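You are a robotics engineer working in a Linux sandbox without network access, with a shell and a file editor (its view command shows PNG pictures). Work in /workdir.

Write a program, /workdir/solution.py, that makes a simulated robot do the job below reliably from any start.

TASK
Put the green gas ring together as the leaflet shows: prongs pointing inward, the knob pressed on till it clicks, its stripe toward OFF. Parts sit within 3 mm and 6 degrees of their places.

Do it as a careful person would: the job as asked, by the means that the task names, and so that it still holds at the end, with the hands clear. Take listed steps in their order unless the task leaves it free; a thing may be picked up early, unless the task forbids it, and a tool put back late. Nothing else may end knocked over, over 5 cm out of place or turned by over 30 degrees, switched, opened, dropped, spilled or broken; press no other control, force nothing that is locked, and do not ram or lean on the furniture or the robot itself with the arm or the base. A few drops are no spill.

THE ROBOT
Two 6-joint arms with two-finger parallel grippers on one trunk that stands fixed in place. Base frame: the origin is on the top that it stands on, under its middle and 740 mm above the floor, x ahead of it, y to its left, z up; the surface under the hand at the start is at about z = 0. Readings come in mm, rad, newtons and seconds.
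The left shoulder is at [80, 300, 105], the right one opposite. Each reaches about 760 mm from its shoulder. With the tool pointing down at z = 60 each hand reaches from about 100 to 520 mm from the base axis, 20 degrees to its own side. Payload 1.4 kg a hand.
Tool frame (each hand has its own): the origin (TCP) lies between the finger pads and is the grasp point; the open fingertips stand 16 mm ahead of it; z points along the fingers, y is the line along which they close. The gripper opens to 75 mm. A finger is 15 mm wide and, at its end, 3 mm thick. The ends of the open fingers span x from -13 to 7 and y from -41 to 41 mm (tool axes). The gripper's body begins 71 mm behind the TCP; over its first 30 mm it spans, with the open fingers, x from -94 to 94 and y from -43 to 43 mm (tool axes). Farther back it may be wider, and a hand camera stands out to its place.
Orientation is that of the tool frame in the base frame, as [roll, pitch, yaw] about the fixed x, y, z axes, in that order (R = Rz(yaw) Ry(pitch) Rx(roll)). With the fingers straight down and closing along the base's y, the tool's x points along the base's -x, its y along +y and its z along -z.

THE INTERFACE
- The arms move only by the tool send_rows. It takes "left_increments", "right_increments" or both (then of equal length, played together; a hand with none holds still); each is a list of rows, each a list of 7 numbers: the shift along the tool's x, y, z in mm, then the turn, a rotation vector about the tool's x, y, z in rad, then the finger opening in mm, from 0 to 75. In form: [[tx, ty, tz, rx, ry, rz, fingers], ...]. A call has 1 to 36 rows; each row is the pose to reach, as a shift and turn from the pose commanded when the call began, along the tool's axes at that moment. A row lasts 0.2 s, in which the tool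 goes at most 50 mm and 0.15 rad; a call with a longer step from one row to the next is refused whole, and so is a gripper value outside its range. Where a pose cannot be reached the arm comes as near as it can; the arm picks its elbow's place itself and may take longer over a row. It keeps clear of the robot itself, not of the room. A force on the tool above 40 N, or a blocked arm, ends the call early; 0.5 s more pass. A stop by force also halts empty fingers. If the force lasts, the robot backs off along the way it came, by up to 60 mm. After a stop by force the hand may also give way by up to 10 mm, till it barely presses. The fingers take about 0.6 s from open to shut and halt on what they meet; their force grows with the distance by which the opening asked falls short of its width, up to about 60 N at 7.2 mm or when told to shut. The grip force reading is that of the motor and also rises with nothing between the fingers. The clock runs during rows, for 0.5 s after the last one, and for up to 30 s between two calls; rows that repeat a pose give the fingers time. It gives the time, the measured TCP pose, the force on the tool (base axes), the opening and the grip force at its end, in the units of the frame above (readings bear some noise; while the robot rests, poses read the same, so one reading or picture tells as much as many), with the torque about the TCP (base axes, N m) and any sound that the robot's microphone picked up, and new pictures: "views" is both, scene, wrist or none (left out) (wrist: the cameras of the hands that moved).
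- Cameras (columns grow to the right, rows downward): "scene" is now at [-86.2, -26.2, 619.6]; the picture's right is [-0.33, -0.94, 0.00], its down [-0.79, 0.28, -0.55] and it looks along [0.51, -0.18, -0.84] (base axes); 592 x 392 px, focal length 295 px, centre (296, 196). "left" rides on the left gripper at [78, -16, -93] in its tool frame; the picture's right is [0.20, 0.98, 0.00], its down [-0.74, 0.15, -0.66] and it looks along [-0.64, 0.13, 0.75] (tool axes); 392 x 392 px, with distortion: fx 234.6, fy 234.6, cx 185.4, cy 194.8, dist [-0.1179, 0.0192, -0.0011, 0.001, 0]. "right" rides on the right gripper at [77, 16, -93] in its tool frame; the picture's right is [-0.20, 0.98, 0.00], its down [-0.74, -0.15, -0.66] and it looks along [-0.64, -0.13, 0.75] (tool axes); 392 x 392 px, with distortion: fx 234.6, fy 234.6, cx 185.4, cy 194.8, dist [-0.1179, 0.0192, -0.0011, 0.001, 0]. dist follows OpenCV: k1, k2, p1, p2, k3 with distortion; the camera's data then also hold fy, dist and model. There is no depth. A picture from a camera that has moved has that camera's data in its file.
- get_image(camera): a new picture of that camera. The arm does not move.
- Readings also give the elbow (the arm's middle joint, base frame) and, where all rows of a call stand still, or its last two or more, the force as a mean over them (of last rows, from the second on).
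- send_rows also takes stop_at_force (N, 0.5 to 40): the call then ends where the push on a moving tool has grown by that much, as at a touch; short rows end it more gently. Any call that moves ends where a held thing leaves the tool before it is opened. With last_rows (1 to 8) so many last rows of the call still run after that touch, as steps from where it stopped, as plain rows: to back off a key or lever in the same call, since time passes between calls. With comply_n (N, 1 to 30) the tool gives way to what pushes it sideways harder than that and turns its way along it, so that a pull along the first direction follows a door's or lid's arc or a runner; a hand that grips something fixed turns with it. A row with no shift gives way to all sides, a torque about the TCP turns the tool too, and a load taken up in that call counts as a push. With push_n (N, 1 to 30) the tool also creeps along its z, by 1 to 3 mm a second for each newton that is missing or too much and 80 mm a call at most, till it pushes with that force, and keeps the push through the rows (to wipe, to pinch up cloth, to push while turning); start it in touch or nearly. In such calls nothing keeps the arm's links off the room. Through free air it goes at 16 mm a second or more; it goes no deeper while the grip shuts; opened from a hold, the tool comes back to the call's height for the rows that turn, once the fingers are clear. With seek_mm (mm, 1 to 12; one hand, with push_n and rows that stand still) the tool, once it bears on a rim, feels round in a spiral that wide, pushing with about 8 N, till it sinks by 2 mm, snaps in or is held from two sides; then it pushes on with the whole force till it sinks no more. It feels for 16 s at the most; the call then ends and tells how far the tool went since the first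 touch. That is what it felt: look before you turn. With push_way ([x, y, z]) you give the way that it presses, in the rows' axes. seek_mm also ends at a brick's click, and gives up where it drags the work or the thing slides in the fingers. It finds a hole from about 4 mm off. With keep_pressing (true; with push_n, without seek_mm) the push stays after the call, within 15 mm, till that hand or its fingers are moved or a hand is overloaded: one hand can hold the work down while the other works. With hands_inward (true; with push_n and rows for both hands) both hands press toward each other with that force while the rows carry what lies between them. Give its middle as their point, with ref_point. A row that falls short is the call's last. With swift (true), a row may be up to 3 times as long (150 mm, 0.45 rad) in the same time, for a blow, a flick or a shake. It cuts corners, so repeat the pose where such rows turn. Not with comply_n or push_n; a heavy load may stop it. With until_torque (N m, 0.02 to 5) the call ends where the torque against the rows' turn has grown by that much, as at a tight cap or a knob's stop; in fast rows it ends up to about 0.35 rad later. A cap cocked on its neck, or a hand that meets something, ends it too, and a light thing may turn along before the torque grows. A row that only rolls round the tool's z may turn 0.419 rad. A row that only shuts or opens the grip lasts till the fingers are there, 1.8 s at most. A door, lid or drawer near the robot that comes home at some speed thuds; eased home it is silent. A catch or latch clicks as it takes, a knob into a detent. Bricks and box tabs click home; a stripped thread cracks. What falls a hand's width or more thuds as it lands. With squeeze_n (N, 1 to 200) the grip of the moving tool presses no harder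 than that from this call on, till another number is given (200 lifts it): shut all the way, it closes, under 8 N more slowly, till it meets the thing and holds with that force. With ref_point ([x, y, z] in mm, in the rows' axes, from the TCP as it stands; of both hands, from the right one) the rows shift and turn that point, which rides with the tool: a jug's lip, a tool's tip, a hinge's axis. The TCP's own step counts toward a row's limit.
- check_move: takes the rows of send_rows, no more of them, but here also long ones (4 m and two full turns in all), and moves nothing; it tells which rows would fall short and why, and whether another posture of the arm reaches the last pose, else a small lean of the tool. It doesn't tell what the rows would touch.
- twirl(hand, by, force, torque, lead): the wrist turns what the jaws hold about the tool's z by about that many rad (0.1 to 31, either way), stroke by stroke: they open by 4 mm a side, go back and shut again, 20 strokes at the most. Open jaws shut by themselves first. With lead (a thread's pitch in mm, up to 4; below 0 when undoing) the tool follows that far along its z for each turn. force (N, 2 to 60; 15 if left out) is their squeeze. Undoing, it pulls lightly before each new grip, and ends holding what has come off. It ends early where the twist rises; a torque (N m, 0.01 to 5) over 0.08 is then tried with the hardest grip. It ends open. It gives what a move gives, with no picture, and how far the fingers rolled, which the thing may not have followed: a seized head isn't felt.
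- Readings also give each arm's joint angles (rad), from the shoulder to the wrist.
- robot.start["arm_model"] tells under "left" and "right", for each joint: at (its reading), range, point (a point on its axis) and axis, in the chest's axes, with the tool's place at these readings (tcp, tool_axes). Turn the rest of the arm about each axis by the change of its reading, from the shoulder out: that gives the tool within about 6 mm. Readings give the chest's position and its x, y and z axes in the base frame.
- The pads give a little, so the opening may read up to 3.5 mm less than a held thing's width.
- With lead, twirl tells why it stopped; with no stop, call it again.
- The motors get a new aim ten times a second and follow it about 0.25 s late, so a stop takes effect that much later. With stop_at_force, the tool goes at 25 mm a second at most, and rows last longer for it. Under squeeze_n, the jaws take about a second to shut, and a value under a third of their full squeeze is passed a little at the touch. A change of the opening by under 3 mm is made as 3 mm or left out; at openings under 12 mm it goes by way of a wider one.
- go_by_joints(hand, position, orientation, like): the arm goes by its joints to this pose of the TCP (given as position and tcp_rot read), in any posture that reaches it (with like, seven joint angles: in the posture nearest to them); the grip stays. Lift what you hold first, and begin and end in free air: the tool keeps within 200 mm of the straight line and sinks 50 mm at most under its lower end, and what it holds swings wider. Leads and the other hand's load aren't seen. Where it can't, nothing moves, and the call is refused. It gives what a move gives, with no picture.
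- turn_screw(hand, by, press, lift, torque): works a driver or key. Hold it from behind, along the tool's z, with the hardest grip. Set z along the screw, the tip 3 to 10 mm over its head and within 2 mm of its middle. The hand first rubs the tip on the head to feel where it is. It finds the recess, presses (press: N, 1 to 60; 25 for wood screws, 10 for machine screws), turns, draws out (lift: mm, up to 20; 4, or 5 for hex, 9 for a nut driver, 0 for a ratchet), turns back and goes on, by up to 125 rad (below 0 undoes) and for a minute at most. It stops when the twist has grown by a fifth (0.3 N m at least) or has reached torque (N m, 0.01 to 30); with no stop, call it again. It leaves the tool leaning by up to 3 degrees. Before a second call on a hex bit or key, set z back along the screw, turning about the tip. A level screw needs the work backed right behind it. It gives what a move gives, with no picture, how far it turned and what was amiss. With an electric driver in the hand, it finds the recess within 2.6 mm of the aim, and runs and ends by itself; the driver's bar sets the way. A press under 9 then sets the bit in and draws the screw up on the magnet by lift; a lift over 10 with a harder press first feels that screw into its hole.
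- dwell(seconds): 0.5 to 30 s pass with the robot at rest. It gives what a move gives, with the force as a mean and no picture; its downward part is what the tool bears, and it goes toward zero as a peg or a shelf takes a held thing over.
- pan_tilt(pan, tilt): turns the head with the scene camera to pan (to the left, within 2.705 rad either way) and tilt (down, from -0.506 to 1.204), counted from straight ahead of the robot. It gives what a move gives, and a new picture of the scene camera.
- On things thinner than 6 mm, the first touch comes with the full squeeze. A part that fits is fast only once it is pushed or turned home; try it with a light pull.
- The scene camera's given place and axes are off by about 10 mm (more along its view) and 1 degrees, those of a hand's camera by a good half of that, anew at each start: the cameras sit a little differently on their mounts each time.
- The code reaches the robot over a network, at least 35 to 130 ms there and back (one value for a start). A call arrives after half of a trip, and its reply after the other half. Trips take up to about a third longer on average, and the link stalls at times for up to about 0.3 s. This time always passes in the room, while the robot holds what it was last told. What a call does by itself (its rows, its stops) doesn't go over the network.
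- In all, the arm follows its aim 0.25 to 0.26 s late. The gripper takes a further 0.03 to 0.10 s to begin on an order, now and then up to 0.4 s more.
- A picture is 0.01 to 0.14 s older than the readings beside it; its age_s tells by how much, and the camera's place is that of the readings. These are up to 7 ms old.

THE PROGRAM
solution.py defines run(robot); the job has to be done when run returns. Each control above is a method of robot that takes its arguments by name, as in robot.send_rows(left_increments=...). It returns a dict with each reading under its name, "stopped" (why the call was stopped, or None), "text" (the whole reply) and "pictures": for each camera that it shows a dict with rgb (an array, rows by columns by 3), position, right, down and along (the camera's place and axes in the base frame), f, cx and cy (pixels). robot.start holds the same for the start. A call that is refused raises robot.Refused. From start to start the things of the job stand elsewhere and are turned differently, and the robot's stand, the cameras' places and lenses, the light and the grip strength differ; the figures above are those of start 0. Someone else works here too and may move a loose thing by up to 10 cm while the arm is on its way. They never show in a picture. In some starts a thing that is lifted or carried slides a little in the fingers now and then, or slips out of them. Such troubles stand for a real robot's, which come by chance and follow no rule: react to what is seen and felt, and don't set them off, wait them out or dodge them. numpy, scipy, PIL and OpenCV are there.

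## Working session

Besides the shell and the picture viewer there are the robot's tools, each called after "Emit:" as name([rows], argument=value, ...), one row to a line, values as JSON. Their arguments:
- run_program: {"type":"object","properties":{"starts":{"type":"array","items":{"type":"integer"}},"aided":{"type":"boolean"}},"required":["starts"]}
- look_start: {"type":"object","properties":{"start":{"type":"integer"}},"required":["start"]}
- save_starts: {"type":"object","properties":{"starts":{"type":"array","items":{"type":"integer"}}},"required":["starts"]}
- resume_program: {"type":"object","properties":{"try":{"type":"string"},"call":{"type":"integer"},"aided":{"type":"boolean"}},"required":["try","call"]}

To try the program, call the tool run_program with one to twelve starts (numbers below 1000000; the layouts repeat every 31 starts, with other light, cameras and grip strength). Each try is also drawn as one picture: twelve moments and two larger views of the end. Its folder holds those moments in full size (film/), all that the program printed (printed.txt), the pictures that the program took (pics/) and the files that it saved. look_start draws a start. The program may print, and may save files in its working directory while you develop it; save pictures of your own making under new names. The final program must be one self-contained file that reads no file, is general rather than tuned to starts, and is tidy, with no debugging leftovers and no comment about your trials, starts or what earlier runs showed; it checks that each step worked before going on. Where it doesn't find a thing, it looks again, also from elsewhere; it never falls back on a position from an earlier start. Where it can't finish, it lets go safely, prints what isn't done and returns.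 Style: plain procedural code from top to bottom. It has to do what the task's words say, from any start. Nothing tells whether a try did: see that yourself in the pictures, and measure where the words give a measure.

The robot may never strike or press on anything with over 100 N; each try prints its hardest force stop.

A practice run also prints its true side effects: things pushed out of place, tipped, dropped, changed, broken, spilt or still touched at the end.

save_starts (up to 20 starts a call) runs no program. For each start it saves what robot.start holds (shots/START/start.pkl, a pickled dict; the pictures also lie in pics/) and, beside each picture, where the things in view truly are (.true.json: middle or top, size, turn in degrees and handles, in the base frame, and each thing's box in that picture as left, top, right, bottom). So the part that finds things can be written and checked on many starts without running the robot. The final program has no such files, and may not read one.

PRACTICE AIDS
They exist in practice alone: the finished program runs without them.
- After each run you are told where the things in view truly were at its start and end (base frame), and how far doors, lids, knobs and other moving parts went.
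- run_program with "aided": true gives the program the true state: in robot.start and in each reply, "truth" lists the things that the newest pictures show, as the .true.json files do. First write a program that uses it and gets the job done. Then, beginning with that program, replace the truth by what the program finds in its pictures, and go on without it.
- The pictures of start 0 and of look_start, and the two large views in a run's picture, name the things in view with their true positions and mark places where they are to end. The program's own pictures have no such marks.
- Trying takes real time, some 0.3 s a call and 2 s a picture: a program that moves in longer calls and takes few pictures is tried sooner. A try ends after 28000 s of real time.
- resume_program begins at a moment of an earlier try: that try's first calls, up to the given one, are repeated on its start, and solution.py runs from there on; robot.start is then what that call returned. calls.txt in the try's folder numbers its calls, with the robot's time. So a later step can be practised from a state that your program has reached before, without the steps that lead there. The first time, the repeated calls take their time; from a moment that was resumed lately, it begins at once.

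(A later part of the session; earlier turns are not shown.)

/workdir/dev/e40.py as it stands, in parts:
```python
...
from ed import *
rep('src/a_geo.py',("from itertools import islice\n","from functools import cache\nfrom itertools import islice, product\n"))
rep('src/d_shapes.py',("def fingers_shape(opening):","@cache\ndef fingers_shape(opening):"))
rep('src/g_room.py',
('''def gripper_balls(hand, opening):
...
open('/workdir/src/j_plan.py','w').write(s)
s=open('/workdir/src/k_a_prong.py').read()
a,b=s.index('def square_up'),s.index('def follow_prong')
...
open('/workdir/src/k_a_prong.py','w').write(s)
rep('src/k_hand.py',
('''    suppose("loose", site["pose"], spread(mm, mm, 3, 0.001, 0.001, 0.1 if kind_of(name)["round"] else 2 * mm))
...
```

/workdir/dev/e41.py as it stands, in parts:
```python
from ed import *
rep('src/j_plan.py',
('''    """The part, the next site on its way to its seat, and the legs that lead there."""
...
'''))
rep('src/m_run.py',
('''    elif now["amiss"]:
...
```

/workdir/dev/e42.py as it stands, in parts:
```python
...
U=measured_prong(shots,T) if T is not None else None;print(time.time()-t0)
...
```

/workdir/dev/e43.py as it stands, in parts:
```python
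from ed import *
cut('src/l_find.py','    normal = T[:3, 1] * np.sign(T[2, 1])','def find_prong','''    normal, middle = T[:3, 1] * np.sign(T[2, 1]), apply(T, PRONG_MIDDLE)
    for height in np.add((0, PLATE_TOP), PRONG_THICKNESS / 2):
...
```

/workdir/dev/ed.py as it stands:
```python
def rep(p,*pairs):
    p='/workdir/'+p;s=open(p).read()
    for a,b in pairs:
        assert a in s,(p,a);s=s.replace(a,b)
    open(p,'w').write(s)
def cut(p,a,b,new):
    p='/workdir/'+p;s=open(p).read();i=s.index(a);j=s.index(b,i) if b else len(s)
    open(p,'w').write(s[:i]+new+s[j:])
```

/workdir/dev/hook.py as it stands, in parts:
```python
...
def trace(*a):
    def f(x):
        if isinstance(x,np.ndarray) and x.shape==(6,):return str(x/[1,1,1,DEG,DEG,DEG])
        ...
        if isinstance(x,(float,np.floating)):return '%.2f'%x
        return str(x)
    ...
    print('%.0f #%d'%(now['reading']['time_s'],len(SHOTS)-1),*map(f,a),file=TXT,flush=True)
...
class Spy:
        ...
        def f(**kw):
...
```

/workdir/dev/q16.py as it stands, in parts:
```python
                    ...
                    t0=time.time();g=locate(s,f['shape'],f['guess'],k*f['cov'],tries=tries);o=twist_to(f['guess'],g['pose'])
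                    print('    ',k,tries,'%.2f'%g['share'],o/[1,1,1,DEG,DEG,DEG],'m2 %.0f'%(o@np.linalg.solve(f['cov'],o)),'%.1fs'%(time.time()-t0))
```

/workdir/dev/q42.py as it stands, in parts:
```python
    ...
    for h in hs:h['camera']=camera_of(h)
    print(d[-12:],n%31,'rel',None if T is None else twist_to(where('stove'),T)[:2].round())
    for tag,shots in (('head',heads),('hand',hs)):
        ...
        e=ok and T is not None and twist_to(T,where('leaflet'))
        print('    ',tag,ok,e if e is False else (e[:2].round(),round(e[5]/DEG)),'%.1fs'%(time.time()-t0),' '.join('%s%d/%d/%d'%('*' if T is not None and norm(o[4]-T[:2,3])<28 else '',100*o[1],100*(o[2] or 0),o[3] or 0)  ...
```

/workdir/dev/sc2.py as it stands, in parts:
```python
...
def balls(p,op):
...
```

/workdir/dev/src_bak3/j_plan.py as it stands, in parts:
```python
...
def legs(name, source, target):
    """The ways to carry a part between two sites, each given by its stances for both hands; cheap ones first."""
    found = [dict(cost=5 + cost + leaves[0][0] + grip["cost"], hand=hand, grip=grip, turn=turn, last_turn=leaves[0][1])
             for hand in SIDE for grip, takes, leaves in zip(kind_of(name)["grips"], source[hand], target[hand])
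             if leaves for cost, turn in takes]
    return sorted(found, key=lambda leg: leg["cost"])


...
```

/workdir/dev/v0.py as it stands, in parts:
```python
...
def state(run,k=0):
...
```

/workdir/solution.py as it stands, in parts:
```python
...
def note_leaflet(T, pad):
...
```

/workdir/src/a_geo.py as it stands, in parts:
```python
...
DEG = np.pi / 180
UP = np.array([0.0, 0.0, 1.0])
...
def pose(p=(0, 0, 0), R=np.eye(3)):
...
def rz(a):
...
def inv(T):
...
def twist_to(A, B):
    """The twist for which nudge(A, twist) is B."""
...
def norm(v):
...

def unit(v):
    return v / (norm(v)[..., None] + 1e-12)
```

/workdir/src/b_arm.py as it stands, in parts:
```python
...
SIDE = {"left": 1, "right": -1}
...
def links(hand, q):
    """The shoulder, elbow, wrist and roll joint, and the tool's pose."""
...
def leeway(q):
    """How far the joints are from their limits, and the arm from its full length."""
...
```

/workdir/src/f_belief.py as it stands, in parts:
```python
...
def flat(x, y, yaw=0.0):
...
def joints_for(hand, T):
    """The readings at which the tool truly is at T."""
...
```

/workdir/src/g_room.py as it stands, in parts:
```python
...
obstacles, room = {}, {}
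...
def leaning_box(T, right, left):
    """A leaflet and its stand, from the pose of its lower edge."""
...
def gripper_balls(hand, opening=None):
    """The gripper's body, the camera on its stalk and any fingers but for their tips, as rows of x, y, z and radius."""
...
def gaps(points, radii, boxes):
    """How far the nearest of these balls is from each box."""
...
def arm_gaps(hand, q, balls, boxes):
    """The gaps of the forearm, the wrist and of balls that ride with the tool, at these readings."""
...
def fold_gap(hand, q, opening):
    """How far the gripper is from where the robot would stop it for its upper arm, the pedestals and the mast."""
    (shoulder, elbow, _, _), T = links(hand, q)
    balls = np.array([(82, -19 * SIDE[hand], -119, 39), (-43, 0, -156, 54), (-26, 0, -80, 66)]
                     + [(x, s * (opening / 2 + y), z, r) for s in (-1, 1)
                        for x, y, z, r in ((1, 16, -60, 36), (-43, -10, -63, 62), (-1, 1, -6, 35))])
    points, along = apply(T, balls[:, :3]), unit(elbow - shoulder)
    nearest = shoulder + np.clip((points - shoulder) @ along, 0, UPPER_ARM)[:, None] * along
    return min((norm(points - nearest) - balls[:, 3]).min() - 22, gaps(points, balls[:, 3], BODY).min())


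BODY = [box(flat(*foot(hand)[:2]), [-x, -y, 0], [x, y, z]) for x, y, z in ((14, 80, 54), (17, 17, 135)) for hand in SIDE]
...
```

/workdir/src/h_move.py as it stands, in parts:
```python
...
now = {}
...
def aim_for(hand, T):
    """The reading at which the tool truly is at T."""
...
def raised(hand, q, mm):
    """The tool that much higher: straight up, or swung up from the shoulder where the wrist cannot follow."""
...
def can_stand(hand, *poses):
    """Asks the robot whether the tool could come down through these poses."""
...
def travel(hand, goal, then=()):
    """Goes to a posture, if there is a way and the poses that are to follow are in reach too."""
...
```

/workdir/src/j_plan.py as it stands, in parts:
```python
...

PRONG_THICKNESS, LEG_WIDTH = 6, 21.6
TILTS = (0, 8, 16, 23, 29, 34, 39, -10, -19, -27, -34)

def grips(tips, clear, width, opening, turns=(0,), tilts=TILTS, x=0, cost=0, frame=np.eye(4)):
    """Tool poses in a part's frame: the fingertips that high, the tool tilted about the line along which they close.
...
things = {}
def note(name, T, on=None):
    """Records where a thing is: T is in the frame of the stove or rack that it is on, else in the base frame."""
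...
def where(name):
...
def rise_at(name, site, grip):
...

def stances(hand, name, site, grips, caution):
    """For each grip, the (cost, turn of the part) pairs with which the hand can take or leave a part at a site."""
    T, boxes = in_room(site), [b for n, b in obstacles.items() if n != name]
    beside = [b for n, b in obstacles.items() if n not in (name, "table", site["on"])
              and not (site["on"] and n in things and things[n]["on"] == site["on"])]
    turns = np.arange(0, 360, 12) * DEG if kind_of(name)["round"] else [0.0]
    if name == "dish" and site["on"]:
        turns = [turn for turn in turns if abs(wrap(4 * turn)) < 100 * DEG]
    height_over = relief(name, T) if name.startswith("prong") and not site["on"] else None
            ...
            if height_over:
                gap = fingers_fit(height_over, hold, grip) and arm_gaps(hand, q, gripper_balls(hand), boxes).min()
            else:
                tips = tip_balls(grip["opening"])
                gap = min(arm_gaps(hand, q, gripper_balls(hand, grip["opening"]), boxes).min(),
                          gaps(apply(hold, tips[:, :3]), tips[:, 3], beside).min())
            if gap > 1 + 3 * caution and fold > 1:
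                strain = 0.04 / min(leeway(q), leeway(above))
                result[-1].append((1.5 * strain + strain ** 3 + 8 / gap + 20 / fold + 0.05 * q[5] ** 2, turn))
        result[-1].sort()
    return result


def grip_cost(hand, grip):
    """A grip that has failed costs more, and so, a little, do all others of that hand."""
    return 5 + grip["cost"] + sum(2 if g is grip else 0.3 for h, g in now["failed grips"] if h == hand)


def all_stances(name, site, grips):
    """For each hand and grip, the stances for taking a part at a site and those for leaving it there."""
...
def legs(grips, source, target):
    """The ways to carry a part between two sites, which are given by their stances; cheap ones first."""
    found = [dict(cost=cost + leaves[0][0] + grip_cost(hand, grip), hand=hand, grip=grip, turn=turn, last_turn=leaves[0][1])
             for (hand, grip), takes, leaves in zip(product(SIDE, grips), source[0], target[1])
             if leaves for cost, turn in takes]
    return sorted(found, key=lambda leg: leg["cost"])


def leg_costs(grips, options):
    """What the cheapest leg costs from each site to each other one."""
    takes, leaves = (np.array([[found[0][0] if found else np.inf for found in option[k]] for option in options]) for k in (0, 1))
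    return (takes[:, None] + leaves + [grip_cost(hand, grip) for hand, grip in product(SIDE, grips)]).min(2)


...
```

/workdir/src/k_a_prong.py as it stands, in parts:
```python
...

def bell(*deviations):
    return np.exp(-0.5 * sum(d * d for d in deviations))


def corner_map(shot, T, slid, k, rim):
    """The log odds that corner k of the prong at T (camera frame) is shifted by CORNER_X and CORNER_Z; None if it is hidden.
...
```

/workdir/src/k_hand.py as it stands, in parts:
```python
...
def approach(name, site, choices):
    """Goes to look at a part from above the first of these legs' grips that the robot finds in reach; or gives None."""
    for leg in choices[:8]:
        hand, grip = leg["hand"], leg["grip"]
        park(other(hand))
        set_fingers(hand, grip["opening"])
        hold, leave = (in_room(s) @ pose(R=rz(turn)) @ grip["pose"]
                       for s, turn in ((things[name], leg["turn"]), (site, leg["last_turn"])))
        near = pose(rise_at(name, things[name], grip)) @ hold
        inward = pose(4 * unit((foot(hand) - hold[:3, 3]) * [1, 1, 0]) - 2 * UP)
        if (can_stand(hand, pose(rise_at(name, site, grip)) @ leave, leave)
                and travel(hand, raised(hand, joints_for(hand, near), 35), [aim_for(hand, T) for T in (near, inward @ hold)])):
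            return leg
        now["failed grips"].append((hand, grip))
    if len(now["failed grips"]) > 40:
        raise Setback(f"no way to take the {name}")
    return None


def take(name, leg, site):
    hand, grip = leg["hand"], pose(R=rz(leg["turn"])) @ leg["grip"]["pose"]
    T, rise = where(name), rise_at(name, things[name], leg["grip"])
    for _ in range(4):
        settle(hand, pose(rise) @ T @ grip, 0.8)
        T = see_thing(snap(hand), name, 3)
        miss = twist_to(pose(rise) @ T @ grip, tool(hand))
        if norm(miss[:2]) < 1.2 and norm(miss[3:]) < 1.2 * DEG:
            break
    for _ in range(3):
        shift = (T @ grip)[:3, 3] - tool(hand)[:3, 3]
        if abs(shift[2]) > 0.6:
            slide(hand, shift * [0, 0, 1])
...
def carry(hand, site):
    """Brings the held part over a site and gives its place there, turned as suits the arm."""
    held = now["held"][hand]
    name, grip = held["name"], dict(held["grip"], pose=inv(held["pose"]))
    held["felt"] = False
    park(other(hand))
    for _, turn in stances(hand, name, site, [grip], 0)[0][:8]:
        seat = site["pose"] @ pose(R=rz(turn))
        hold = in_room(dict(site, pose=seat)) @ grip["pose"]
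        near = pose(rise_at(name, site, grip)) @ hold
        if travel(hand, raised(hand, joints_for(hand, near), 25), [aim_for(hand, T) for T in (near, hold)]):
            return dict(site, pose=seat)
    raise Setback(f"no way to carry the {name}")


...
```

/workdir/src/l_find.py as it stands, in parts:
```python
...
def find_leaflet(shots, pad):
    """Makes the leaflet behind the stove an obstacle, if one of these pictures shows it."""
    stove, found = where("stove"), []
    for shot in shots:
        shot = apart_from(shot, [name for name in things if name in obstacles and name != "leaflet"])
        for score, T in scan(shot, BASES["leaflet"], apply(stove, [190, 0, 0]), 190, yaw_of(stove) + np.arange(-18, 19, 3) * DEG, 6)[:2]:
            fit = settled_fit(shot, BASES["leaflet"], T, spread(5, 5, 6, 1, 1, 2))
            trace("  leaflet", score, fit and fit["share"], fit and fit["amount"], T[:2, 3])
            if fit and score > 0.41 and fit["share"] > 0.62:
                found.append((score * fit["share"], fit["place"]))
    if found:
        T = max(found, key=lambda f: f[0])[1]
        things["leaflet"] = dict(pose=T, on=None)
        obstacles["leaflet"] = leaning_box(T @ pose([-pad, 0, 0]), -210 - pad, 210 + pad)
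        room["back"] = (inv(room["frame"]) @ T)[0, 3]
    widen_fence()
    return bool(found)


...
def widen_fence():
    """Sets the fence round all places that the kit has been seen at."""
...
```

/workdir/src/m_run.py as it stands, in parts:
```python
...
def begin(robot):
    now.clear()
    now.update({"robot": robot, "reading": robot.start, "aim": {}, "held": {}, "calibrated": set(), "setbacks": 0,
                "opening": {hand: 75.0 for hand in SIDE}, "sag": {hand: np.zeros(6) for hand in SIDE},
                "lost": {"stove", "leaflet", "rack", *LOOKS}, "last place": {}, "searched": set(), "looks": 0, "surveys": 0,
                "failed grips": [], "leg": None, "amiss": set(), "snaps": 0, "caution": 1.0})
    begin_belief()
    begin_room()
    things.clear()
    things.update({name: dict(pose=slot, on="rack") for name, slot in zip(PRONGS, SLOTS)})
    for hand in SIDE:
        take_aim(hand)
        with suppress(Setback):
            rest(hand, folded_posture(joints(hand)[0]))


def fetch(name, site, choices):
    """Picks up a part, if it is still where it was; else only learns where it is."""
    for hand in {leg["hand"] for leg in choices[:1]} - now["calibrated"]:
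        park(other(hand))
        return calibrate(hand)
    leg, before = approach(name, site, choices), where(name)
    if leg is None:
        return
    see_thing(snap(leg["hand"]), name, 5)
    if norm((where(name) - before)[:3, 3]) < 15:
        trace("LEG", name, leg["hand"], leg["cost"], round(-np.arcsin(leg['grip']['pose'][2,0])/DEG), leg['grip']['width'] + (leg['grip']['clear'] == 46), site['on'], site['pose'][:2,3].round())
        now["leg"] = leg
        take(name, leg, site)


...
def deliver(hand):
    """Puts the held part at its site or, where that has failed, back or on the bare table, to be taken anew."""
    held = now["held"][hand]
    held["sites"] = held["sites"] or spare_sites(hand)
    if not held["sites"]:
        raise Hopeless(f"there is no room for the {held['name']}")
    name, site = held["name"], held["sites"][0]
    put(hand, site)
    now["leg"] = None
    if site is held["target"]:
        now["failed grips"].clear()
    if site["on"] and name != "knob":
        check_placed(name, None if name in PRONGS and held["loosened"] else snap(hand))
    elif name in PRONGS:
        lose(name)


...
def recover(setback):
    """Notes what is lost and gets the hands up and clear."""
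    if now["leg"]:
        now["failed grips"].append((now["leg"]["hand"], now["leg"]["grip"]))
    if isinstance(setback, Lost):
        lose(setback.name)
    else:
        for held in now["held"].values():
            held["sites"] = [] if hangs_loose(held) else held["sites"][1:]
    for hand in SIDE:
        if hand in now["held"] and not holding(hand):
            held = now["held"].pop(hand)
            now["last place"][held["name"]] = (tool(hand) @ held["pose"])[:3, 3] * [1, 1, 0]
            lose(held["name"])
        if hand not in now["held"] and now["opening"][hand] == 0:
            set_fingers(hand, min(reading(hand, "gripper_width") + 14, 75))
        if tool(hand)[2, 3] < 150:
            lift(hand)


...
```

```bash
cd /workdir/dev; python3 - <<'EOF'
from ed import *
rep('src/l_find.py',('''            trace("  leaflet", score, fit and fit["share"], fit and fit["amount"], T[:2, 3])
            if fit and score > 0.41 and fit["share"] > 0.62:
                found.append((score * fit["share"], fit["place"]))
    if found:
        T = max(found, key=lambda f: f[0])[1]
''','''            if fit and score + fit["share"] > 0.88:
                found.append((score + fit["share"], fit["place"]))
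    if found:
        T = max(found, key=lambda f: f[0])[1]
        trace("  leaflet", T[:2, 3])
'''))
rep('dev/q42.py',(""",' '.join('%s%d/%d/%d'%('*' if T is not None and norm(o[4]-T[:2,3])<28 else '',100*o[1],100*(o[2] or 0),o[3] or 0) for o in out))""",")"),("""    print(d[-12:],n%31,'rel',None if T is None else twist_to(where('stove'),T)[:2].round())""","""    print();print(d[-12:],n%31,end=' ')"""),("'%.1fs'%(time.time()-t0))","end='')"))
EOF
export OMP_NUM_THREADS=1 OPENBLAS_NUM_THREADS=1; python3 q42.py 0 > o0.txt 2>&1 & python3 q42.py 1 > o1.txt 2>&1; wait; cat o0.txt o1.txt | cut -c1-200
```

```text
/027_start11 11      head True (array([ 23., -21.]), -2)     hand True (array([ 7., -5.]), -1)
/027_start15 15      head True (array([28.,  5.]), 2)     hand True (array([12., -1.]), 0)
/027_start20 20      head True (array([21., 15.]), 1)     hand True (array([17., -2.]), 0)
s/027_start5 5      head True (array([-4., 14.]), 1)     hand True (array([-6., -8.]), 0)
/027_start65 3      head True (array([12., -9.]), 0)     hand True (array([ 6., -9.]), 0)
/027_start79 17      head True (array([28.,  1.]), -1)     hand True (array([-3., -8.]), -1)
028_start100 7      head True (array([22.,  4.]), -1)     hand True (array([  3., -12.]), -3)
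028_start105 12      head True (array([19., -1.]), -1)     hand True (array([  5., -13.]), -2)
028_start115 22      head True (array([19., 18.]), 0)     hand True (array([-1.,  3.]), 1)
028_start118 25      head True (array([ 3., -5.]), 2)     hand True (array([12., -0.]), 1)
028_start122 29      head True (array([-31.,  -0.]), 0)     hand True (array([-1., -6.]), 0)
/028_start94 1      head True (array([-12., -15.]), 0)     hand True (array([-7., -3.]), 0)
030_start125 1      head True (array([  6., -12.]), -1)     hand True (array([-9., 19.]), 2)
030_start134 10      head True (array([ 11., -11.]), 1)     hand True (array([ 5., -2.]), 0)
030_start140 16      head True (array([-2., 21.]), 0)     hand True (array([-4.,  1.]), 1)
030_start143 19      head True (array([-19.,   3.]), -1)     hand True (array([ 3., -4.]), 0)
030_start149 25      head True (array([13., -2.]), 1)     hand True (array([12.,  2.]), 1)
030_start152 28      head True (array([-0., 29.]), 0)     hand True (array([-1.,  3.]), 0)
/027_start14 14      head True (array([5., 6.]), 1)     hand True (array([14.,  3.]), 0)
s/027_start2 2      head True (array([22.,  8.]), 1)     hand True (array([7., 0.]), 0)
/027_start23 23      head True (array([11.,  5.]), -1)     hand True (array([15., -4.]), 0)
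s/027_start6 6      head True (array([0., 8.]), 0)     hand True (array([9., 1.]), 0)
/027_start70 8      head True (array([ -7., -12.]), 1)     hand True (array([1., 1.]), 0)
s/027_start9 9      head True (array([15., -3.]), 0)     hand True (array([13., -9.]), -2)
028_start103 10      head True (array([ 16., -11.]), -1)     hand True (array([ 2., -1.]), -1)
028_start114 21      head True (array([ 1., -2.]), 2)     hand True (array([8., 2.]), 1)
028_start117 24      head True (array([ 0., -6.]), 0)     hand True (array([14., -5.]), 1)
028_start119 26      head True False     hand True False
/028_start93 0      head True (array([26.,  1.]), -2)     hand True (array([12., -2.]), 0)
/028_start97 4      head True (array([14., -6.]), 1)     hand True (array([-4.,  3.]), 1)
030_start131 7      head True (array([ 29., -15.]), 0)     hand True (array([  4., -14.]), -2)
030_start137 13      head True (array([  6., -11.]), -1)     hand True (array([11.,  9.]), 1)
030_start142 18      head True (array([-38., -27.]), 3)     hand False False
030_start144 20      head True (array([ -0., -11.]), 0)     hand True (array([ 21., -15.]), -3)
030_start151 27      head True (array([-2.,  3.]), 1)     hand True (array([  9., -10.]), -1)
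030_start154 30      head True (array([13., -4.]), 1)     hand True (array([-6., 15.]), 3)
```

```bash
cd /workdir; cat dev/tr.sh; grep -v "fit \|settle\|true" runs/030_start144/trace.txt | cut -c1-220 | head -90
```

```text
#!/bin/bash
# tr.sh RUN from to [all]
awk -v a=$2 -v b=$3 '{n=substr($2,2)+0} n>=a&&n<=b' /workdir/runs/$1/trace.txt | { if [ -z "$4" ]; then grep -v "settle\|   fit"; else cat; fi; } | sed -E 's/(left|right) joints allow a turn about the tool.s z of: \[[^]]*\] \|?//; s/the commanded pose is now the measured one//g; s/the (left|right) tool went since the first touch/went/g' | grep -v "STOP stopped in row 3" | cut -c1-${W:-170}
8 #-1 FIND stove
37 #7   stove [78, 78, 79, 64, 75, 79]
93 #13 FOUND stove st 297,172 le 460,172 ra 248,-46 kn 343,-13 ca 64,-98 di 375,367 ri -3,202 he 169,390
96 #14   leaflet 0.53 [460.48 171.89] [482.59 192.6 ]
96 #14 FIND rack
127 #20   spot rack rack 0.68
127 #20 FOUND rack [247. -39.] -7
127 #20 FIND dish
142 #21   spot dish dish 0.52
142 #21 FOUND dish [389. 371.] 0
142 #21 FIND ring
163 #22   spot ring ring 0.81
163 #22 FOUND ring [ -7. 234.] 0
163 #22 FIND head
183 #23   spot head head 0.76 dish 0.56
183 #23 FOUND head [164. 422.] 0
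183 #23 FIND cap
199 #24   spot cap cap 0.33
205 #25   spot cap cap 0.59
205 #25 FOUND cap [ 67. -82.] 0
205 #25 FIND knob
214 #26   spot knob knob 0.72
214 #26 FOUND knob [357. -17.] 139
231 #27 LEG dish left 6.78 8 3 stove [0. 0.]
243 #30 grip dish [ 0.17  0.72  0.69 -0.26  0.5  -0.31]
247 #31    held dish 0.49 0.47
252 #32    held dish 0.58 0.58
252 #32 align dish [-7.34  2.66 47.52  0.29  1.3   0.69]
261 #33    held dish 0.55 0.55
261 #33 align dish [-1.16 -2.28 31.95 -0.22  0.39 -0.38]
265 #34    held dish 0.55 0.55
265 #34 align dish [-0.2   0.02 21.18  0.18  0.    0.22]
270 #34 sink dish [-0.73  1.08 10.49  0.17  0.04 -0.01]
274 #34 sink dish [-0.45  1.42  2.19  0.19 -0.27  0.18]
274 #35    held dish 0.37 0.40
274 #35 after dish [-0.14  0.46  2.18  0.1  -0.37  0.22]
279 #36 placed dish 0.46 341 [-0.53  0.12  1.41 -0.72  0.57 -0.  ]
286 #37 LEG head left 7.26 0 54 stove [0. 0.]
298 #39 grip head [-0.26  0.2   0.06 -0.19  0.69 -0.15]
303 #40    held head 0.49 0.49
307 #41    held head 0.61 0.61
307 #41 align head [-0.59  0.35 57.1   0.02  0.05 -0.24]
312 #42    held head 0.55 0.55
312 #42 align head [-0.3   0.92 30.37  0.55 -0.04  0.36]
317 #43    held head 0.63 0.63
317 #43 align head [-0.28 -0.53 16.24  0.09  0.16 -0.15]
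322 #43 sink head [-0.05 -0.6   6.45 -0.1  -0.15 -0.07]
326 #43 sink head [ 0.2  -0.77  1.34 -0.27 -0.12  0.11]
326 #44    held head 0.65 0.64
326 #44 after head [-0.06 -0.41  1.73 -0.2  -0.46  0.04]
331 #45 placed head 0.77 307 [-0.65 -0.23  0.77 -0.15  0.32 -0.  ]
331 #45 SETBACK lost sight of the ring
340 #45 FIND ring
358 #46   spot ring ring 0.72
358 #46 FOUND ring [  3. 230.] 0
367 #47 LEG ring right 9.51 34 54 stove [0. 0.]
372 #47 STOP None right hand out of reach, approached as far as the arm can: row 2 (row 2: the arm would meet the robot's body; short by 3.0 mm and 0.017 rad) | right joints allow a turn about the tool's z of: [0.0, -0.5
374 #47 STOP None right hand out of reach, approached as far as the arm can: row 3 (row 3: the arm would meet the robot's body; short by 12.0 mm and 0.017 rad) | right joints allow a turn about the tool's z of: [0.0, -0.
376 #47 STOP None right hand out of reach, approached as far as the arm can: row 3 (row 3: the arm would meet the robot's body; short by 7.0 mm and 0.017 rad) | right joints allow a turn about the tool's z of: [0.0, -0.5
386 #48 STOP None right hand out of reach, approached as far as the arm can: row 1 (row 1: the arm would meet the robot's body; short by 5.0 mm and 0.017 rad) | right joints allow a turn about the tool's z of: [1.571, -0
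388 #48 STOP None right hand out of reach, approached as far as the arm can: row 3 (row 3: the arm would meet the robot's body; short by 12.0 mm and 0.035 rad) | right joints allow a turn about the tool's z of: [1.571, -
398 #49 STOP None right hand out of reach, approached as far as the arm can: row 1 (row 1: the arm would meet the robot's body; short by 5.0 mm and 0.017 rad) | right joints allow a turn about the tool's z of: [0.0, -0.5
400 #49 STOP None right hand out of reach, approached as far as the arm can: row 3 (row 3: the arm would meet the robot's body; short by 12.0 mm and 0.035 rad) | right joints allow a turn about the tool's z of: [0.0, -0.
410 #50 STOP None right hand out of reach, approached as far as the arm can: row 1 (row 1: the arm would meet the robot's body; short by 5.0 mm and 0.017 rad) | right joints allow a turn about the tool's z of: [1.571, -0
412 #50 STOP None right hand out of reach, approached as far as the arm can: row 3 (row 3: the arm would meet the robot's body; short by 12.0 mm and 0.035 rad) | right joints allow a turn about the tool's z of: [1.571, -
419 #52 grip ring [  9.8  -18.94   7.71   2.83   3.58  -0.21]
419 #52 SETBACK the fingers do not come round the ring
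428 #53 LEG ring right 9.98 39 54 stove [0. 0.]
433 #53 STOP None right hand out of reach, approached as far as the arm can: row 1 (row 1: the arm would meet the robot's body; short by 5.0 mm and 0.017 rad) | right joints allow a turn about the tool's z of: [0.0, 0.0]
436 #53 STOP None right hand out of reach, approached as far as the arm can: row 3 (row 3: the arm would meet the robot's body; short by 13.0 mm and 0.035 rad) | right joints allow a turn about the tool's z of: [0.0, -0.
438 #53 STOP None right hand out of reach, approached as far as the arm can: row 3 (row 3: the arm would meet the robot's body; short by 8.0 mm and 0.017 rad) | right joints allow a turn about the tool's z of: [0.0, -0.5
444 #54 STOP None right hand out of reach, approached as far as the arm can: row 3 (row 3: the arm would meet the robot's body; short by 4.0 mm and 0.017 rad) | right joints allow a turn about the tool's z of: [0.0, 0.0]
446 #54 STOP None right hand out of reach, approached as far as the arm can: row 3 (row 3: the arm would meet the robot's body; short by 7.0 mm and 0.017 rad) | right joints allow a turn about the tool's z of: [0.0, -0.5
448 #54 STOP None right hand out of reach, approached as far as the arm can: row 3 (row 3: the arm would meet the robot's body; short by 12.0 mm and 0.035 rad) | right joints allow a turn about the tool's z of: [0.175, -
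458 #55 STOP None right hand out of reach, approached as far as the arm can: row 1 (row 1: the arm would meet the robot's body; short by 5.0 mm and 0.017 rad) | right joints allow a turn about the tool's z of: [0.0, 0.0]
460 #55 STOP None right hand out of reach, approached as far as the arm can: row 3 (row 3: the arm would meet the robot's body; short by 10.0 mm and 0.035 rad) | right joints allow a turn about the tool's z of: [0.0, -0.
466 #56 STOP None right hand out of reach, approached as far as the arm can: row 3 (row 3: the arm would meet the robot's body; short by 3.0 mm and 0.017 rad) | right joints allow a turn about the tool's z of: [0.0, 0.0]
468 #56 STOP None right hand out of reach, approached as far as the arm can: row 3 (row 3: the arm would meet the robot's body; short by 6.0 mm and 0.017 rad) | right joints allow a turn about the tool's z of: [0.0, -0.5
470 #56 STOP None right hand out of reach, approached as far as the arm can: row 3 (row 3: the arm would meet the robot's body; short by 10.0 mm and 0.035 rad) | right joints allow a turn about the tool's z of: [0.0, -0.
477 #58 grip ring [ 16.24 -19.04  -0.13   4.05   6.12  -0.45]
477 #58 SETBACK the fingers do not come round the ring
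484 #59 LEG ring right 10.68 34 54 stove [0. 0.]
498 #59 STOP None right hand out of reach, approached as far as the arm can: row 3 (row 3: the arm would meet the robot's body; short by 3.0 mm and 0.017 rad) | right joints allow a turn about the tool's z of: [0.0, -0.5
528 #61 STOP None right hand out of reach, approached as far as the arm can: row 1 (row 1: the arm would meet the robot's body; short by 3.0 mm and 0.0 rad) | right joints allow a turn about the tool's z of: [0.0, -0.524
543 #62 STOP None right hand out of reach, approached as far as the arm can: row 3 (row 3: the arm would meet the robot's body; short by 3.0 mm and 0.0 rad) | right joints allow a turn about the tool's z of: [0.0, -0.524
549 #64 grip ring [ 10.28 -20.87  -0.3    3.77   3.81  -0.62]
549 #64 SETBACK the fingers do not come round the ring
558 #65 LEG ring right 11.36 39 54 stove [0. 0.]
568 #65 STOP None right hand out of reach, approached as far as the arm can: row 1 (row 1: the arm would meet the robot's body; short by 7.0 mm and 0.017 rad) | right joints allow a turn about the tool's z of: [0.175, -0
570 #65 STOP None right hand out of reach, approached as far as the arm can: row 3 (row 3: the arm would meet the robot's body; short by 3.0 mm and 0.017 rad) | right joints allow a turn about the tool's z of: [0.0, -0.6
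```

```bash
cd /workdir; grep -v "fit \|settle\|true" runs/027_start20/trace.txt | cut -c1-160 | grep -n "LEG\|SETBACK\|STOP\|reach\|FOUND" | head -40;  grep -v "fit \|settle\|true\|STOP" runs/030_start144/trace.txt | cut -c1-160 | sed -n 68,140p; ls runs | grep -E "start(20|51|82|113)$"; cat dev/q20.py
```

```text
3:81 #13 FOUND stove st 300,173 le 469,209 ra 268,-23 ca 92,-81 kn 373,-9 he 162,396 ri -3,231 di 383,389
7:113 #20 FOUND rack [256. -34.] -6
10:128 #21 FOUND dish [388. 377.] 0
13:146 #22 FOUND ring [ -7. 246.] 0
16:163 #23 FOUND head [159. 426.] 0
20:189 #25 FOUND cap [ 68. -78.] 0
23:195 #26 FOUND knob [364. -15.] 140
24:210 #27 LEG dish left 6.78 8 3 stove [0. 0.]
38:275 #38 LEG head left 7.17 8 54 stove [0. 0.]
52:334 #46 SETBACK the ring is out of reach
53:344 #46 SETBACK the ring is out of reach
54:353 #46 SETBACK the ring is out of reach
55:353 #46 SETBACK the ring is out of reach
56:353 #46 SETBACK the ring is out of reach
57:353 #46 SETBACK the ring is out of reach
58:353 #46 SETBACK the ring is out of reach
59:353 #46 SETBACK the ring is out of reach
60:353 #46 SETBACK the ring is out of reach
61:353 #46 SETBACK the ring is out of reach
62:353 #46 SETBACK the ring is out of reach
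63:353 #46 SETBACK the ring is out of reach
64:353 #46 SETBACK the ring is out of reach
65:353 #46 SETBACK the ring is out of reach
931 #70 SETBACK no way to take the ring
945 #70 SETBACK no way to take the ring
955 #70   no reach right [1.76, 0.61, 1.53, 0.25, 1.71, 0.21] 4 right hand would fall short: row 4 (row 4: the arm would meet the robot's body; short by 11.0 mm
963 #71 LEG ring right 63.70 39 54 stove [0. 0.]
1020 #76 grip ring [ 45.66 -22.54 -16.97   4.08  14.46  -1.  ]
1020 #76 SETBACK the fingers do not come round the ring
1043 #76 SETBACK no way to take the ring
1055 #76   no reach right [1.79, 0.64, 1.47, 0.32, 1.85, 0.4] 4 right hand would fall short: row 4 (row 4: the arm would meet the robot's body; short by 6.0 mm 
1055 #76   no reach right [1.79, 0.64, 1.47, 0.32, 1.85, 0.4] 5 right hand would fall short: row 5 (row 5: the arm would meet the robot's body; short by 8.0 mm 
1055 #76   no reach right [1.79, 0.64, 1.47, 0.32, 1.85, 0.4] 6 right hand would fall short: row 6 (row 6: the arm would meet the robot's body; short by 6.0 mm 
1058 #76   no reach right [1.76, 0.61, 1.52, 0.25, 1.71, 0.2] 4 right hand would fall short: row 4 (row 4: the arm would meet the robot's body; short by 18.0 mm
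1058 #76   no reach right [1.76, 0.61, 1.52, 0.25, 1.71, 0.2] 5 right hand would fall short: row 5 (row 5: the arm would meet the robot's body; short by 20.0 mm
1058 #76   no reach right [1.76, 0.61, 1.52, 0.25, 1.71, 0.2] 6 right hand would fall short: row 6 (row 6: the arm would meet the robot's body; short by 18.0 mm
1063 #77 LEG ring right 73.35 39 54 stove [0. 0.]
1138 #82 grip ring [51.65 -0.62 16.73 -2.38 11.43 -1.58]
1138 #82 SETBACK the fingers do not come round the ring
1138 #82 real 2215 cpu 439
027_start20
from v0 import *
from lay import layout
import sys
def setup(s,rng=None,noise=0):
    L=layout(s);begin_belief();begin_room();things.clear();now.clear();now.update({'last place':{},'amiss':set(),'failed grips':[],'held':{},'caution':1.0})
    things.update({name: dict(pose=slot, on="rack") for name, slot in zip(PRONGS, SLOTS)})
    for n,T in L.items():
        if n!='leaflet':note(n,pose(np.r_[rng.normal(0,noise,2),0])@T if noise else T)
    room['frame']=L['stove'];note_leaflet(L.get('leaflet',L['stove']@pose([170,0,0])),8);widen_fence()
    return L
if __name__=='__main__':
  for s in range(int(sys.argv[1]),31,2):
    setup(s);txt=[];t0=time.time()
    for n in ORDER:
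        if n not in things:txt.append(n+'?');continue
        t=''
        for it in range(5):
            if n in PRONGS and sum(map(seated,PRONGS))>int(n[-1]):break
            if n not in PRONGS and seated(n):break
            try:m,site,lg=plan_prong() if n in PRONGS else plan_part(n)
            except Setback:
                t+='FAIL'
                if n not in PRONGS:note(n,kind_of(n)['seats'][0],'stove')
                break
            g=lg[0]['grip'];t+='%s%+d(%.0f)'%(lg[0]['hand'][0],round(-np.arcsin(g['pose'][2,0])/DEG),lg[0]['cost']-5);note(m,site['pose'],site['on'])
        txt.append(n[0]+':'+t)
    print(s,' '.join(txt),'%.0fs'%(time.time()-t0),flush=True)
```

```bash
cd /workdir/dev; cat > q43.py <<'EOF'
from v0 import *
state('030_start144',1)
note('ring',flat(-9,212))
print({k:v for k,v in obstacles.items() if k in('left','mast')})
T=where('ring');boxes={n:b for n,b in obstacles.items() if n!='ring'}
for hand in SIDE:
    R=[]
    for g in grips(3,22,54,74,tilts=range(-50,51,5))+grips(3,22,54,64,tilts=range(-50,51,5)):
        for turn in np.arange(0,360,12)*DEG:
            hold=T@pose(R=rz(turn))@g['pose'];q=joints_for(hand,hold);ab=joints_for(hand,pose(22*UP)@hold)
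            if min(leeway(q),leeway(ab))<0.01:continue
            fg=min(fold_gap(hand,q,g['opening']),fold_gap(hand,ab,g['opening']))
            ag=arm_gaps(hand,q,gripper_balls(hand,g['opening']),list(boxes.values()))
            (_,e,w,_),_=links(hand,q);fm=gaps(np.linspace(e,w,9),0,[BODY[-1]])[0]
            R.append((min(fg,ag.min(),fm-72),round(fg),round(ag.min()),list(boxes)[ag.argmin()],round(fm),round(-np.arcsin(g['pose'][2,0])/DEG),g['opening'],round(turn/DEG),q.round(2).tolist(),round(min(leeway(q),leeway(ab)),2)))
    print(hand,len(R))
    for r in sorted(R,key=lambda r:-r[0])[:14]:print('  ',r[1:])
EOF
python3 q43.py
```

```text
the fingers do not come round the ring
{'mast': (array([[   0.93,    0.  ,    0.37,    7.21],
       [   0.  ,    1.  ,    0.  ,    0.  ],
       [  -0.37,    0.  ,    0.93, -365.91],
       [   0.  ,    0.  ,    0.  ,    1.  ]]), array([ 57.5,  45. , 320. ])), 'left': (array([[   1.,    0.,    0.,  -60.],
       [   0.,    1.,    0., -300.],
       [   0.,    0.,    1.,  -70.],
       [   0.,    0.,    0.,    1.]]), array([36., 40., 70.]))}
left 806
   (7, 8, 'table', 129, -40, 64, 216, [2.34, 0.39, 2.2, 1.32, 1.58, -0.09], np.float64(0.12))
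   (7, 8, 'table', 129, -40, 74, 216, [2.34, 0.39, 2.2, 1.32, 1.58, -0.09], np.float64(0.12))
   (6, 8, 'table', 159, -40, 74, 204, [2.46, 0.38, 2.22, 1.31, 1.64, -0.16], np.float64(0.14))
   (6, 8, 'table', 159, -40, 64, 204, [2.46, 0.38, 2.22, 1.31, 1.64, -0.16], np.float64(0.14))
   (5, 11, 'table', 128, -35, 74, 216, [2.33, 0.3, 2.24, 1.28, 1.58, -0.1], np.float64(0.16))
   (5, 11, 'table', 128, -35, 64, 216, [2.33, 0.3, 2.24, 1.28, 1.58, -0.1], np.float64(0.16))
   (4, 8, 'table', 189, -40, 74, 192, [2.58, 0.35, 2.26, 1.29, 1.7, -0.23], np.float64(0.16))
   (4, 8, 'table', 189, -40, 64, 192, [2.58, 0.35, 2.26, 1.29, 1.7, -0.23], np.float64(0.16))
   (4, 8, 'table', 243, -40, 74, 168, [2.82, 0.27, 2.37, 1.22, 1.8, -0.37], np.float64(0.2))
   (4, 8, 'table', 243, -40, 64, 168, [2.82, 0.27, 2.37, 1.22, 1.8, -0.37], np.float64(0.2))
   (7, 4, 'table', 191, -45, 74, 192, [2.59, 0.44, 2.22, 1.33, 1.71, -0.2], np.float64(0.12))
   (7, 4, 'table', 191, -45, 64, 192, [2.59, 0.44, 2.22, 1.33, 1.71, -0.2], np.float64(0.12))
   (6, 4, 'table', 219, -45, 74, 180, [2.71, 0.41, 2.27, 1.3, 1.77, -0.27], np.float64(0.15))
   (6, 4, 'table', 219, -45, 64, 180, [2.71, 0.41, 2.27, 1.3, 1.77, -0.27], np.float64(0.15))
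right 270
   (12, 11, 'left', 91, 30, 64, 156, [1.68, 0.85, 1.01, 0.95, 1.1, -1.02], np.float64(0.1))
   (14, 11, 'left', 82, 25, 64, 144, [1.71, 0.84, 1.02, 0.91, 1.23, -0.78], np.float64(0.1))
   (15, 10, 'left', 81, 25, 64, 156, [1.71, 0.91, 0.89, 1.04, 1.18, -1.01], np.float64(0.06))
   (9, 13, 'left', 90, 30, 64, 144, [1.69, 0.78, 1.15, 0.78, 1.16, -0.78], np.float64(0.15))
   (9, 12, 'left', 80, 25, 74, 132, [1.73, 0.8, 1.11, 0.8, 1.3, -0.57], np.float64(0.13))
   (11, 12, 'left', 80, 25, 64, 132, [1.73, 0.8, 1.11, 0.8, 1.3, -0.57], np.float64(0.13))
   (7, 11, 'left', 101, 35, 64, 156, [1.65, 0.81, 1.11, 0.85, 1.01, -1.02], np.float64(0.13))
   (7, 10, 'left', 90, 30, 74, 144, [1.69, 0.78, 1.15, 0.78, 1.16, -0.78], np.float64(0.15))
   (7, 11, 'left', 82, 30, 64, 120, [1.72, 0.68, 1.33, 0.57, 1.35, -0.35], np.float64(0.22))
   (7, 12, 'left', 86, 30, 64, 132, [1.71, 0.72, 1.26, 0.65, 1.25, -0.56], np.float64(0.19))
   (12, 7, 'left', 82, 25, 74, 144, [1.71, 0.84, 1.02, 0.91, 1.23, -0.78], np.float64(0.1))
   (7, 6, 'left', 91, 30, 74, 156, [1.68, 0.85, 1.01, 0.95, 1.1, -1.02], np.float64(0.1))
   (10, 5, 'left', 81, 25, 74, 156, [1.71, 0.91, 0.89, 1.04, 1.18, -1.01], np.float64(0.06))
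   (5, 6, 'left', 101, 35, 74, 156, [1.65, 0.81, 1.11, 0.85, 1.01, -1.02], np.float64(0.13))
```

```bash
cd /workdir/dev; python3 - <<'EOF'
from ed import *
rep('src/g_room.py',('''    """How far the gripper is from where the robot would stop it for its upper arm, the pedestals and the mast."""
    (shoulder, elbow, _, _), T = links(hand, q)
''','''    """How far the gripper and forearm are from where the robot would stop them for its upper arm, the pedestals and the mast."""
    (shoulder, elbow, wrist, _), T = links(hand, q)
'''),('''    return min((norm(points - nearest) - balls[:, 3]).min() - 22, gaps(points, balls[:, 3], BODY).min())
''','''    return min((norm(points - nearest) - balls[:, 3]).min() - 22, gaps(points, balls[:, 3], BODY).min(),
               gaps(np.linspace(elbow, wrist, 9), 75, BODY[-1:])[0])
'''))
rep('src/j_plan.py',('TILTS = (0, 8, 16, 23, 29, 34, 39, -10, -19, -27, -34)','TILTS = (0, 8, 16, 23, 29, 34, 39, -10, -19, -27, -34, -39)'),
('''20 / fold + 0.05 * q[5] ** 2, turn))''','''20 / fold + 0.05 * q[5] ** 2 + shunned(hand, q), turn))'''),
('''def grip_cost(hand, grip):
    """A grip that has failed costs more, and so, a little, do all others of that hand."""
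    return 5 + grip["cost"] + sum(2 if g is grip else 0.3 for h, g in now["failed grips"] if h == hand)


''',''),
('''def stances(hand, name''','''def shunned(hand, q):
    """Postures in which something has failed cost more, and so do those like them."""
    return sum(2 * bell(norm(q - p) / 0.12) + 0.5 * bell(norm(q - p) / 0.8) for h, p in now["failures"] if h == hand)


def stances(hand, name'''),
('leaves[0][0] + grip_cost(hand, grip), hand','leaves[0][0] + grip["cost"], hand'),
('[grip_cost(hand, grip) for hand, grip in product(SIDE, grips)]','[LEG_COST + grip["cost"] for grip in grips * 2]'),
('PRONG_THICKNESS, LEG_WIDTH = 6, 21.6','PRONG_THICKNESS, LEG_WIDTH, LEG_COST = 6, 21.6, 5'))
rep('src/k_a_prong.py',('''def bell(*deviations):
    return np.exp(-0.5 * sum(d * d for d in deviations))


''',''))
rep('src/a_geo.py',('''def unit(v):
    return v / (norm(v)[..., None] + 1e-12)
''','''def unit(v):
    return v / (norm(v)[..., None] + 1e-12)


def bell(*deviations):
    return np.exp(-0.5 * sum(d * d for d in deviations))
'''))
rep('src/k_hand.py',('''        if (can_stand(hand, pose(rise_at(name, site, grip)) @ leave, leave)
                and travel(hand, raised(hand, joints_for(hand, near), 35), [aim_for(hand, T) for T in (near, inward @ hold)])):
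            return leg
        now["failed grips"].append((hand, grip))
    if len(now["failed grips"]) > 40:''','''        if not can_stand(hand, pose(rise_at(name, site, grip)) @ leave, leave):
            now["failures"].append((hand, joints_for(hand, leave)))
        elif not travel(hand, raised(hand, joints_for(hand, near), 35), [aim_for(hand, T) for T in (near, inward @ hold)]):
            now["failures"].append((hand, joints_for(hand, hold)))
        else:
            return leg
    if len(now["failures"]) > 40:'''),
('''    T, rise = where(name), rise_at(name, things[name], leg["grip"])
''','''    T, rise = where(name), rise_at(name, things[name], leg["grip"])
    now["stance"] = hand, joints_for(hand, T @ grip)
'''),
('''        if travel(hand, raised(hand, joints_for(hand, near), 25), [aim_for(hand, T) for T in (near, hold)]):
            return dict''','''        now["stance"] = hand, joints_for(hand, hold)
        if travel(hand, raised(hand, joints_for(hand, near), 25), [aim_for(hand, T) for T in (near, hold)]):
            return dict'''))
rep('src/m_run.py',('"failed grips": [], "leg": None','"failures": [], "stance": None'),('''        now["leg"] = leg
''',''),('''    now["leg"] = None
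    if site is held["target"]:
        now["failed grips"].clear()''','''    now["stance"] = None
    if site is held["target"]:
        now["failures"].clear()'''),('''    if now["leg"]:
        now["failed grips"].append((now["leg"]["hand"], now["leg"]["grip"]))
''','''    if now["stance"]:
        now["failures"].append(now["stance"])
'''))
rep('dev/q20.py',("'failed grips'","'failures'"),("room['frame']=L['stove'];note_leaflet(L.get('leaflet',L['stove']@pose([170,0,0])),8);widen_fence()","room['frame']=L['stove'];U=L.get('leaflet',L['stove']@pose([190,0,0]));things['leaflet']=dict(pose=U,on=None);obstacles['leaflet']=leaning_box(U@pose([-8,0,0]),-218,218);room['back']=(inv(L['stove'])@U)[0,3];widen_fence()"),("lg[0]['cost']-5","lg[0]['cost']"))
EOF
grep -n "failed grips\|\"leg\"\]" ../src/*.py *.py | head
export OMP_NUM_THREADS=1 OPENBLAS_NUM_THREADS=1; python3 q20.py 0 > o0.txt 2>&1 & python3 q20.py 1 > o1.txt 2>&1; wait; cat o0.txt o1.txt | sort -n| cut -c1-200
```

```text
e40.py:404:    now["leg"] = None
e40.py:406:        now["failed grips"].clear()
e40.py:425:    now["leg"] = None
e40.py:427:        now["failed grips"].clear()
q10.py:3:    state(r,k);now['failed grips']=[]
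q5.py:4:    state(r,k);now['failed grips']=[]
q6.py:2:state('021_start26',0);now['failed grips']=[]
0 d:r+8(2) h:r+34(4) r:r+8(1) c:r+8(2) p:r+0(2) p:r+8(2)r-10(3) p:r+0(2) p:r+8(2) k:r+16(2) 11s
1 d:l+8(2) h:l+8(1) r:l+16(2) c:l+8(1) p:l-10(3) p:l+23(2)l+0(3) p:l+0(3) p:l+8(1) k:l+8(1) 6s
2 d:l+8(2) h:l+8(2) ring? c:l+16(2) p:r+16(2) p:l+16(3)r+16(1) p:l-10(3)l+29(3) p:r+16(1) k:l+23(2) 7s
3 d:l+8(2) h:l+8(2) r:l-19(3) c:l+16(2) p:r+16(2) p:l+16(3)r+16(2) p:l+8(2)r+16(2) p:l+8(2)r+16(2) k:r+29(3) 9s
4 d:l+8(2) h:l-10(2) r:l+16(1) c:r+23(2) p:r+23(16) p:r+23(16) p:r+16(2) p:l-19(5)r+8(2) k:r+8(2) 11s
5 d:l+8(2) h:l+8(1) r:l+16(1) c:l+8(2) p:l+0(2) p:l+16(1)l+0(2) p:l+0(2) p:l+8(2) k:l-10(2) 8s
6 d:l+8(2) h:r-10(3) r:r+23(2) c:r+0(2) p:r-10(3) p:r+16(2)r+0(3) p:r+0(3) p:r-10(2) k:r-10(2) 11s
7 d:l+8(2) h:l-10(3) r:l-10(4) c:r+8(2) p:r+0(2) p:r+16(2)r+0(2) p:r+0(2) p:r+8(1) k:r-10(2) 7s
8 d:l+8(2) h:l+8(2) r:l+8(1) c:l+8(2) p:r+23(2) p:l+16(3)r+23(2) p:l+8(2)l+23(3) p:r+23(2) k:l+23(4) 11s
9 d:l+8(2) h:l+8(2) r:l+29(2) c:l+8(1) p:l+8(2) p:l+8(2)l-10(3) p:l+8(2) p:l+8(1) k:l+8(2) 6s
10 d:l+8(2) h:l+8(2) r:l+0(2) c:l+23(2) p:l+0(3) p:r+16(2) p:l+8(2)r+16(2) p:l+16(2)r+16(2) k:l+0(2) 12s
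11 d:l+8(2) h:l+8(1) r:l+16(1) c:l+8(1) p:l+16(3) p:l+8(2) p:l+8(2) p:l+8(1) k:l+8(4) 5s
12 d:l+8(2) h:l+8(2) r:l+16(2) c:r+16(2) p:r+16(2) p:l-19(4)r+0(4) p:r-10(4) p:r+8(1) k:r+8(5) 12s
13 d:l+8(2) h:l+8(2) r:l-10(2) c:l+8(2) p:r+23(2) p:l+16(2)l+0(6) p:r+8(2)l+23(2) p:r+16(1) k:r+16(2) 7s
14 d:l+0(2) h:l+0(2) r:l+23(2) c:l+8(2) p:l+8(2) p:l+8(2)l+8(2) p:l+8(2)l+8(2) p:l+16(1) k:l+0(2) 10s
15 d:l+8(2) h:l+8(1) r:l+16(1) c:l+8(2) p:l+0(3) p:l+16(2)l+0(3) p:l+0(2) p:l+8(2) k:l-10(4) 5s
16 d:l+8(2) h:l+8(1) r:l+0(1) c:l+0(2) p:l+8(2) p:l+8(2)l-19(6) p:l+8(2) p:l+8(2) k:FAIL 27s
17 d:r+8(2) h:r+8(1) r:r+8(1) c:r+8(1) p:r+34(16) p:r+23(2) p:r+8(4)r+53(6) p:r+39(20) k:r+8(1) 6s
18 d:l+8(2) h:l+8(1) r:l+8(1) c:l+8(2) p:l+0(2) p:l+8(2)l+8(2) p:l+8(2)l+0(2) p:l+8(2) k:l+8(5) 7s
19 d:l+8(2) h:l+23(3) r:l+8(1) c:l+8(2) p:l+8(2) p:l+8(2)l-10(5) p:l+8(2) p:l+8(2) k:l+0(2) 7s
20 d:l+8(2) h:l+8(2) r:l-19(4) c:l+0(2) p:l+0(3) p:l+16(1)l+0(3) p:l+8(3) p:r+23(2) k:l+8(5) 8s
21 d:l+8(2) h:l+8(2) r:l+16(1) c:r-10(3) p:r+16(2) p:l-19(4)r-19(9) p:r-10(5) p:r+16(1) k:l+0(2) 9s
22 d:l+8(2) h:l+16(2) r:l-10(2) c:r+16(2) p:l+39(5) p:r+29(4)r-10(10) p:r-10(6) p:r+16(1) k:l+8(2) 7s
23 d:l+8(2) h:l+0(2) r:l+0(2) c:l+16(2) p:r+16(2) p:l+16(2)l+0(7) p:r+8(2)l+16(2) p:r+16(1) k:r+16(2) 9s
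24 d:l+8(2) h:l+8(1) r:l+0(2) c:l+0(2) p:l+8(3) p:l+8(3) p:l+8(2) p:l+0(2) k:l+8(8) 8s
25 d:l+8(2) h:l+0(2) r:l+8(1) c:l+29(3) p:l+8(3) p:l+0(3)l+8(2) p:l+0(2)l+8(3) p:l+16(2) k:l+8(6) 8s
26 d:r+8(2) h:r+8(2) r:r+16(2) c:r+16(2) p:r-19(16) p:r+16(2) p:r+8(3)r+23(3) p:r+23(2) k:r+49(8)r+0(2) 25s
27 d:l+8(2) h:l+8(2) r:l+29(2) c:r+16(2) p:r+16(2) p:l+23(3)r+16(1) p:l-10(3)l+29(3) p:r+16(1) k:r+8(2) 8s
28 d:l+8(2) h:l+8(2) r:l-10(3) c:l+8(1) p:l+8(2) p:l+8(2)l+0(6) p:l+16(3) p:r+23(2) k:l+8(2) 6s
29 d:r+8(2) h:r+0(2) r:r+0(2) c:r+8(2) p:r+8(2) p:r+8(2)r+8(2) p:r+8(2)r+8(2) p:r+8(2) k:r+8(5) 8s
30 d:l+8(2) h:l+8(2) r:l+8(2) c:r+16(2) p:r+16(2) p:l+16(2)r+16(1) p:l+16(2)l+29(3) p:r+16(1) k:r+8(2) 11s
```

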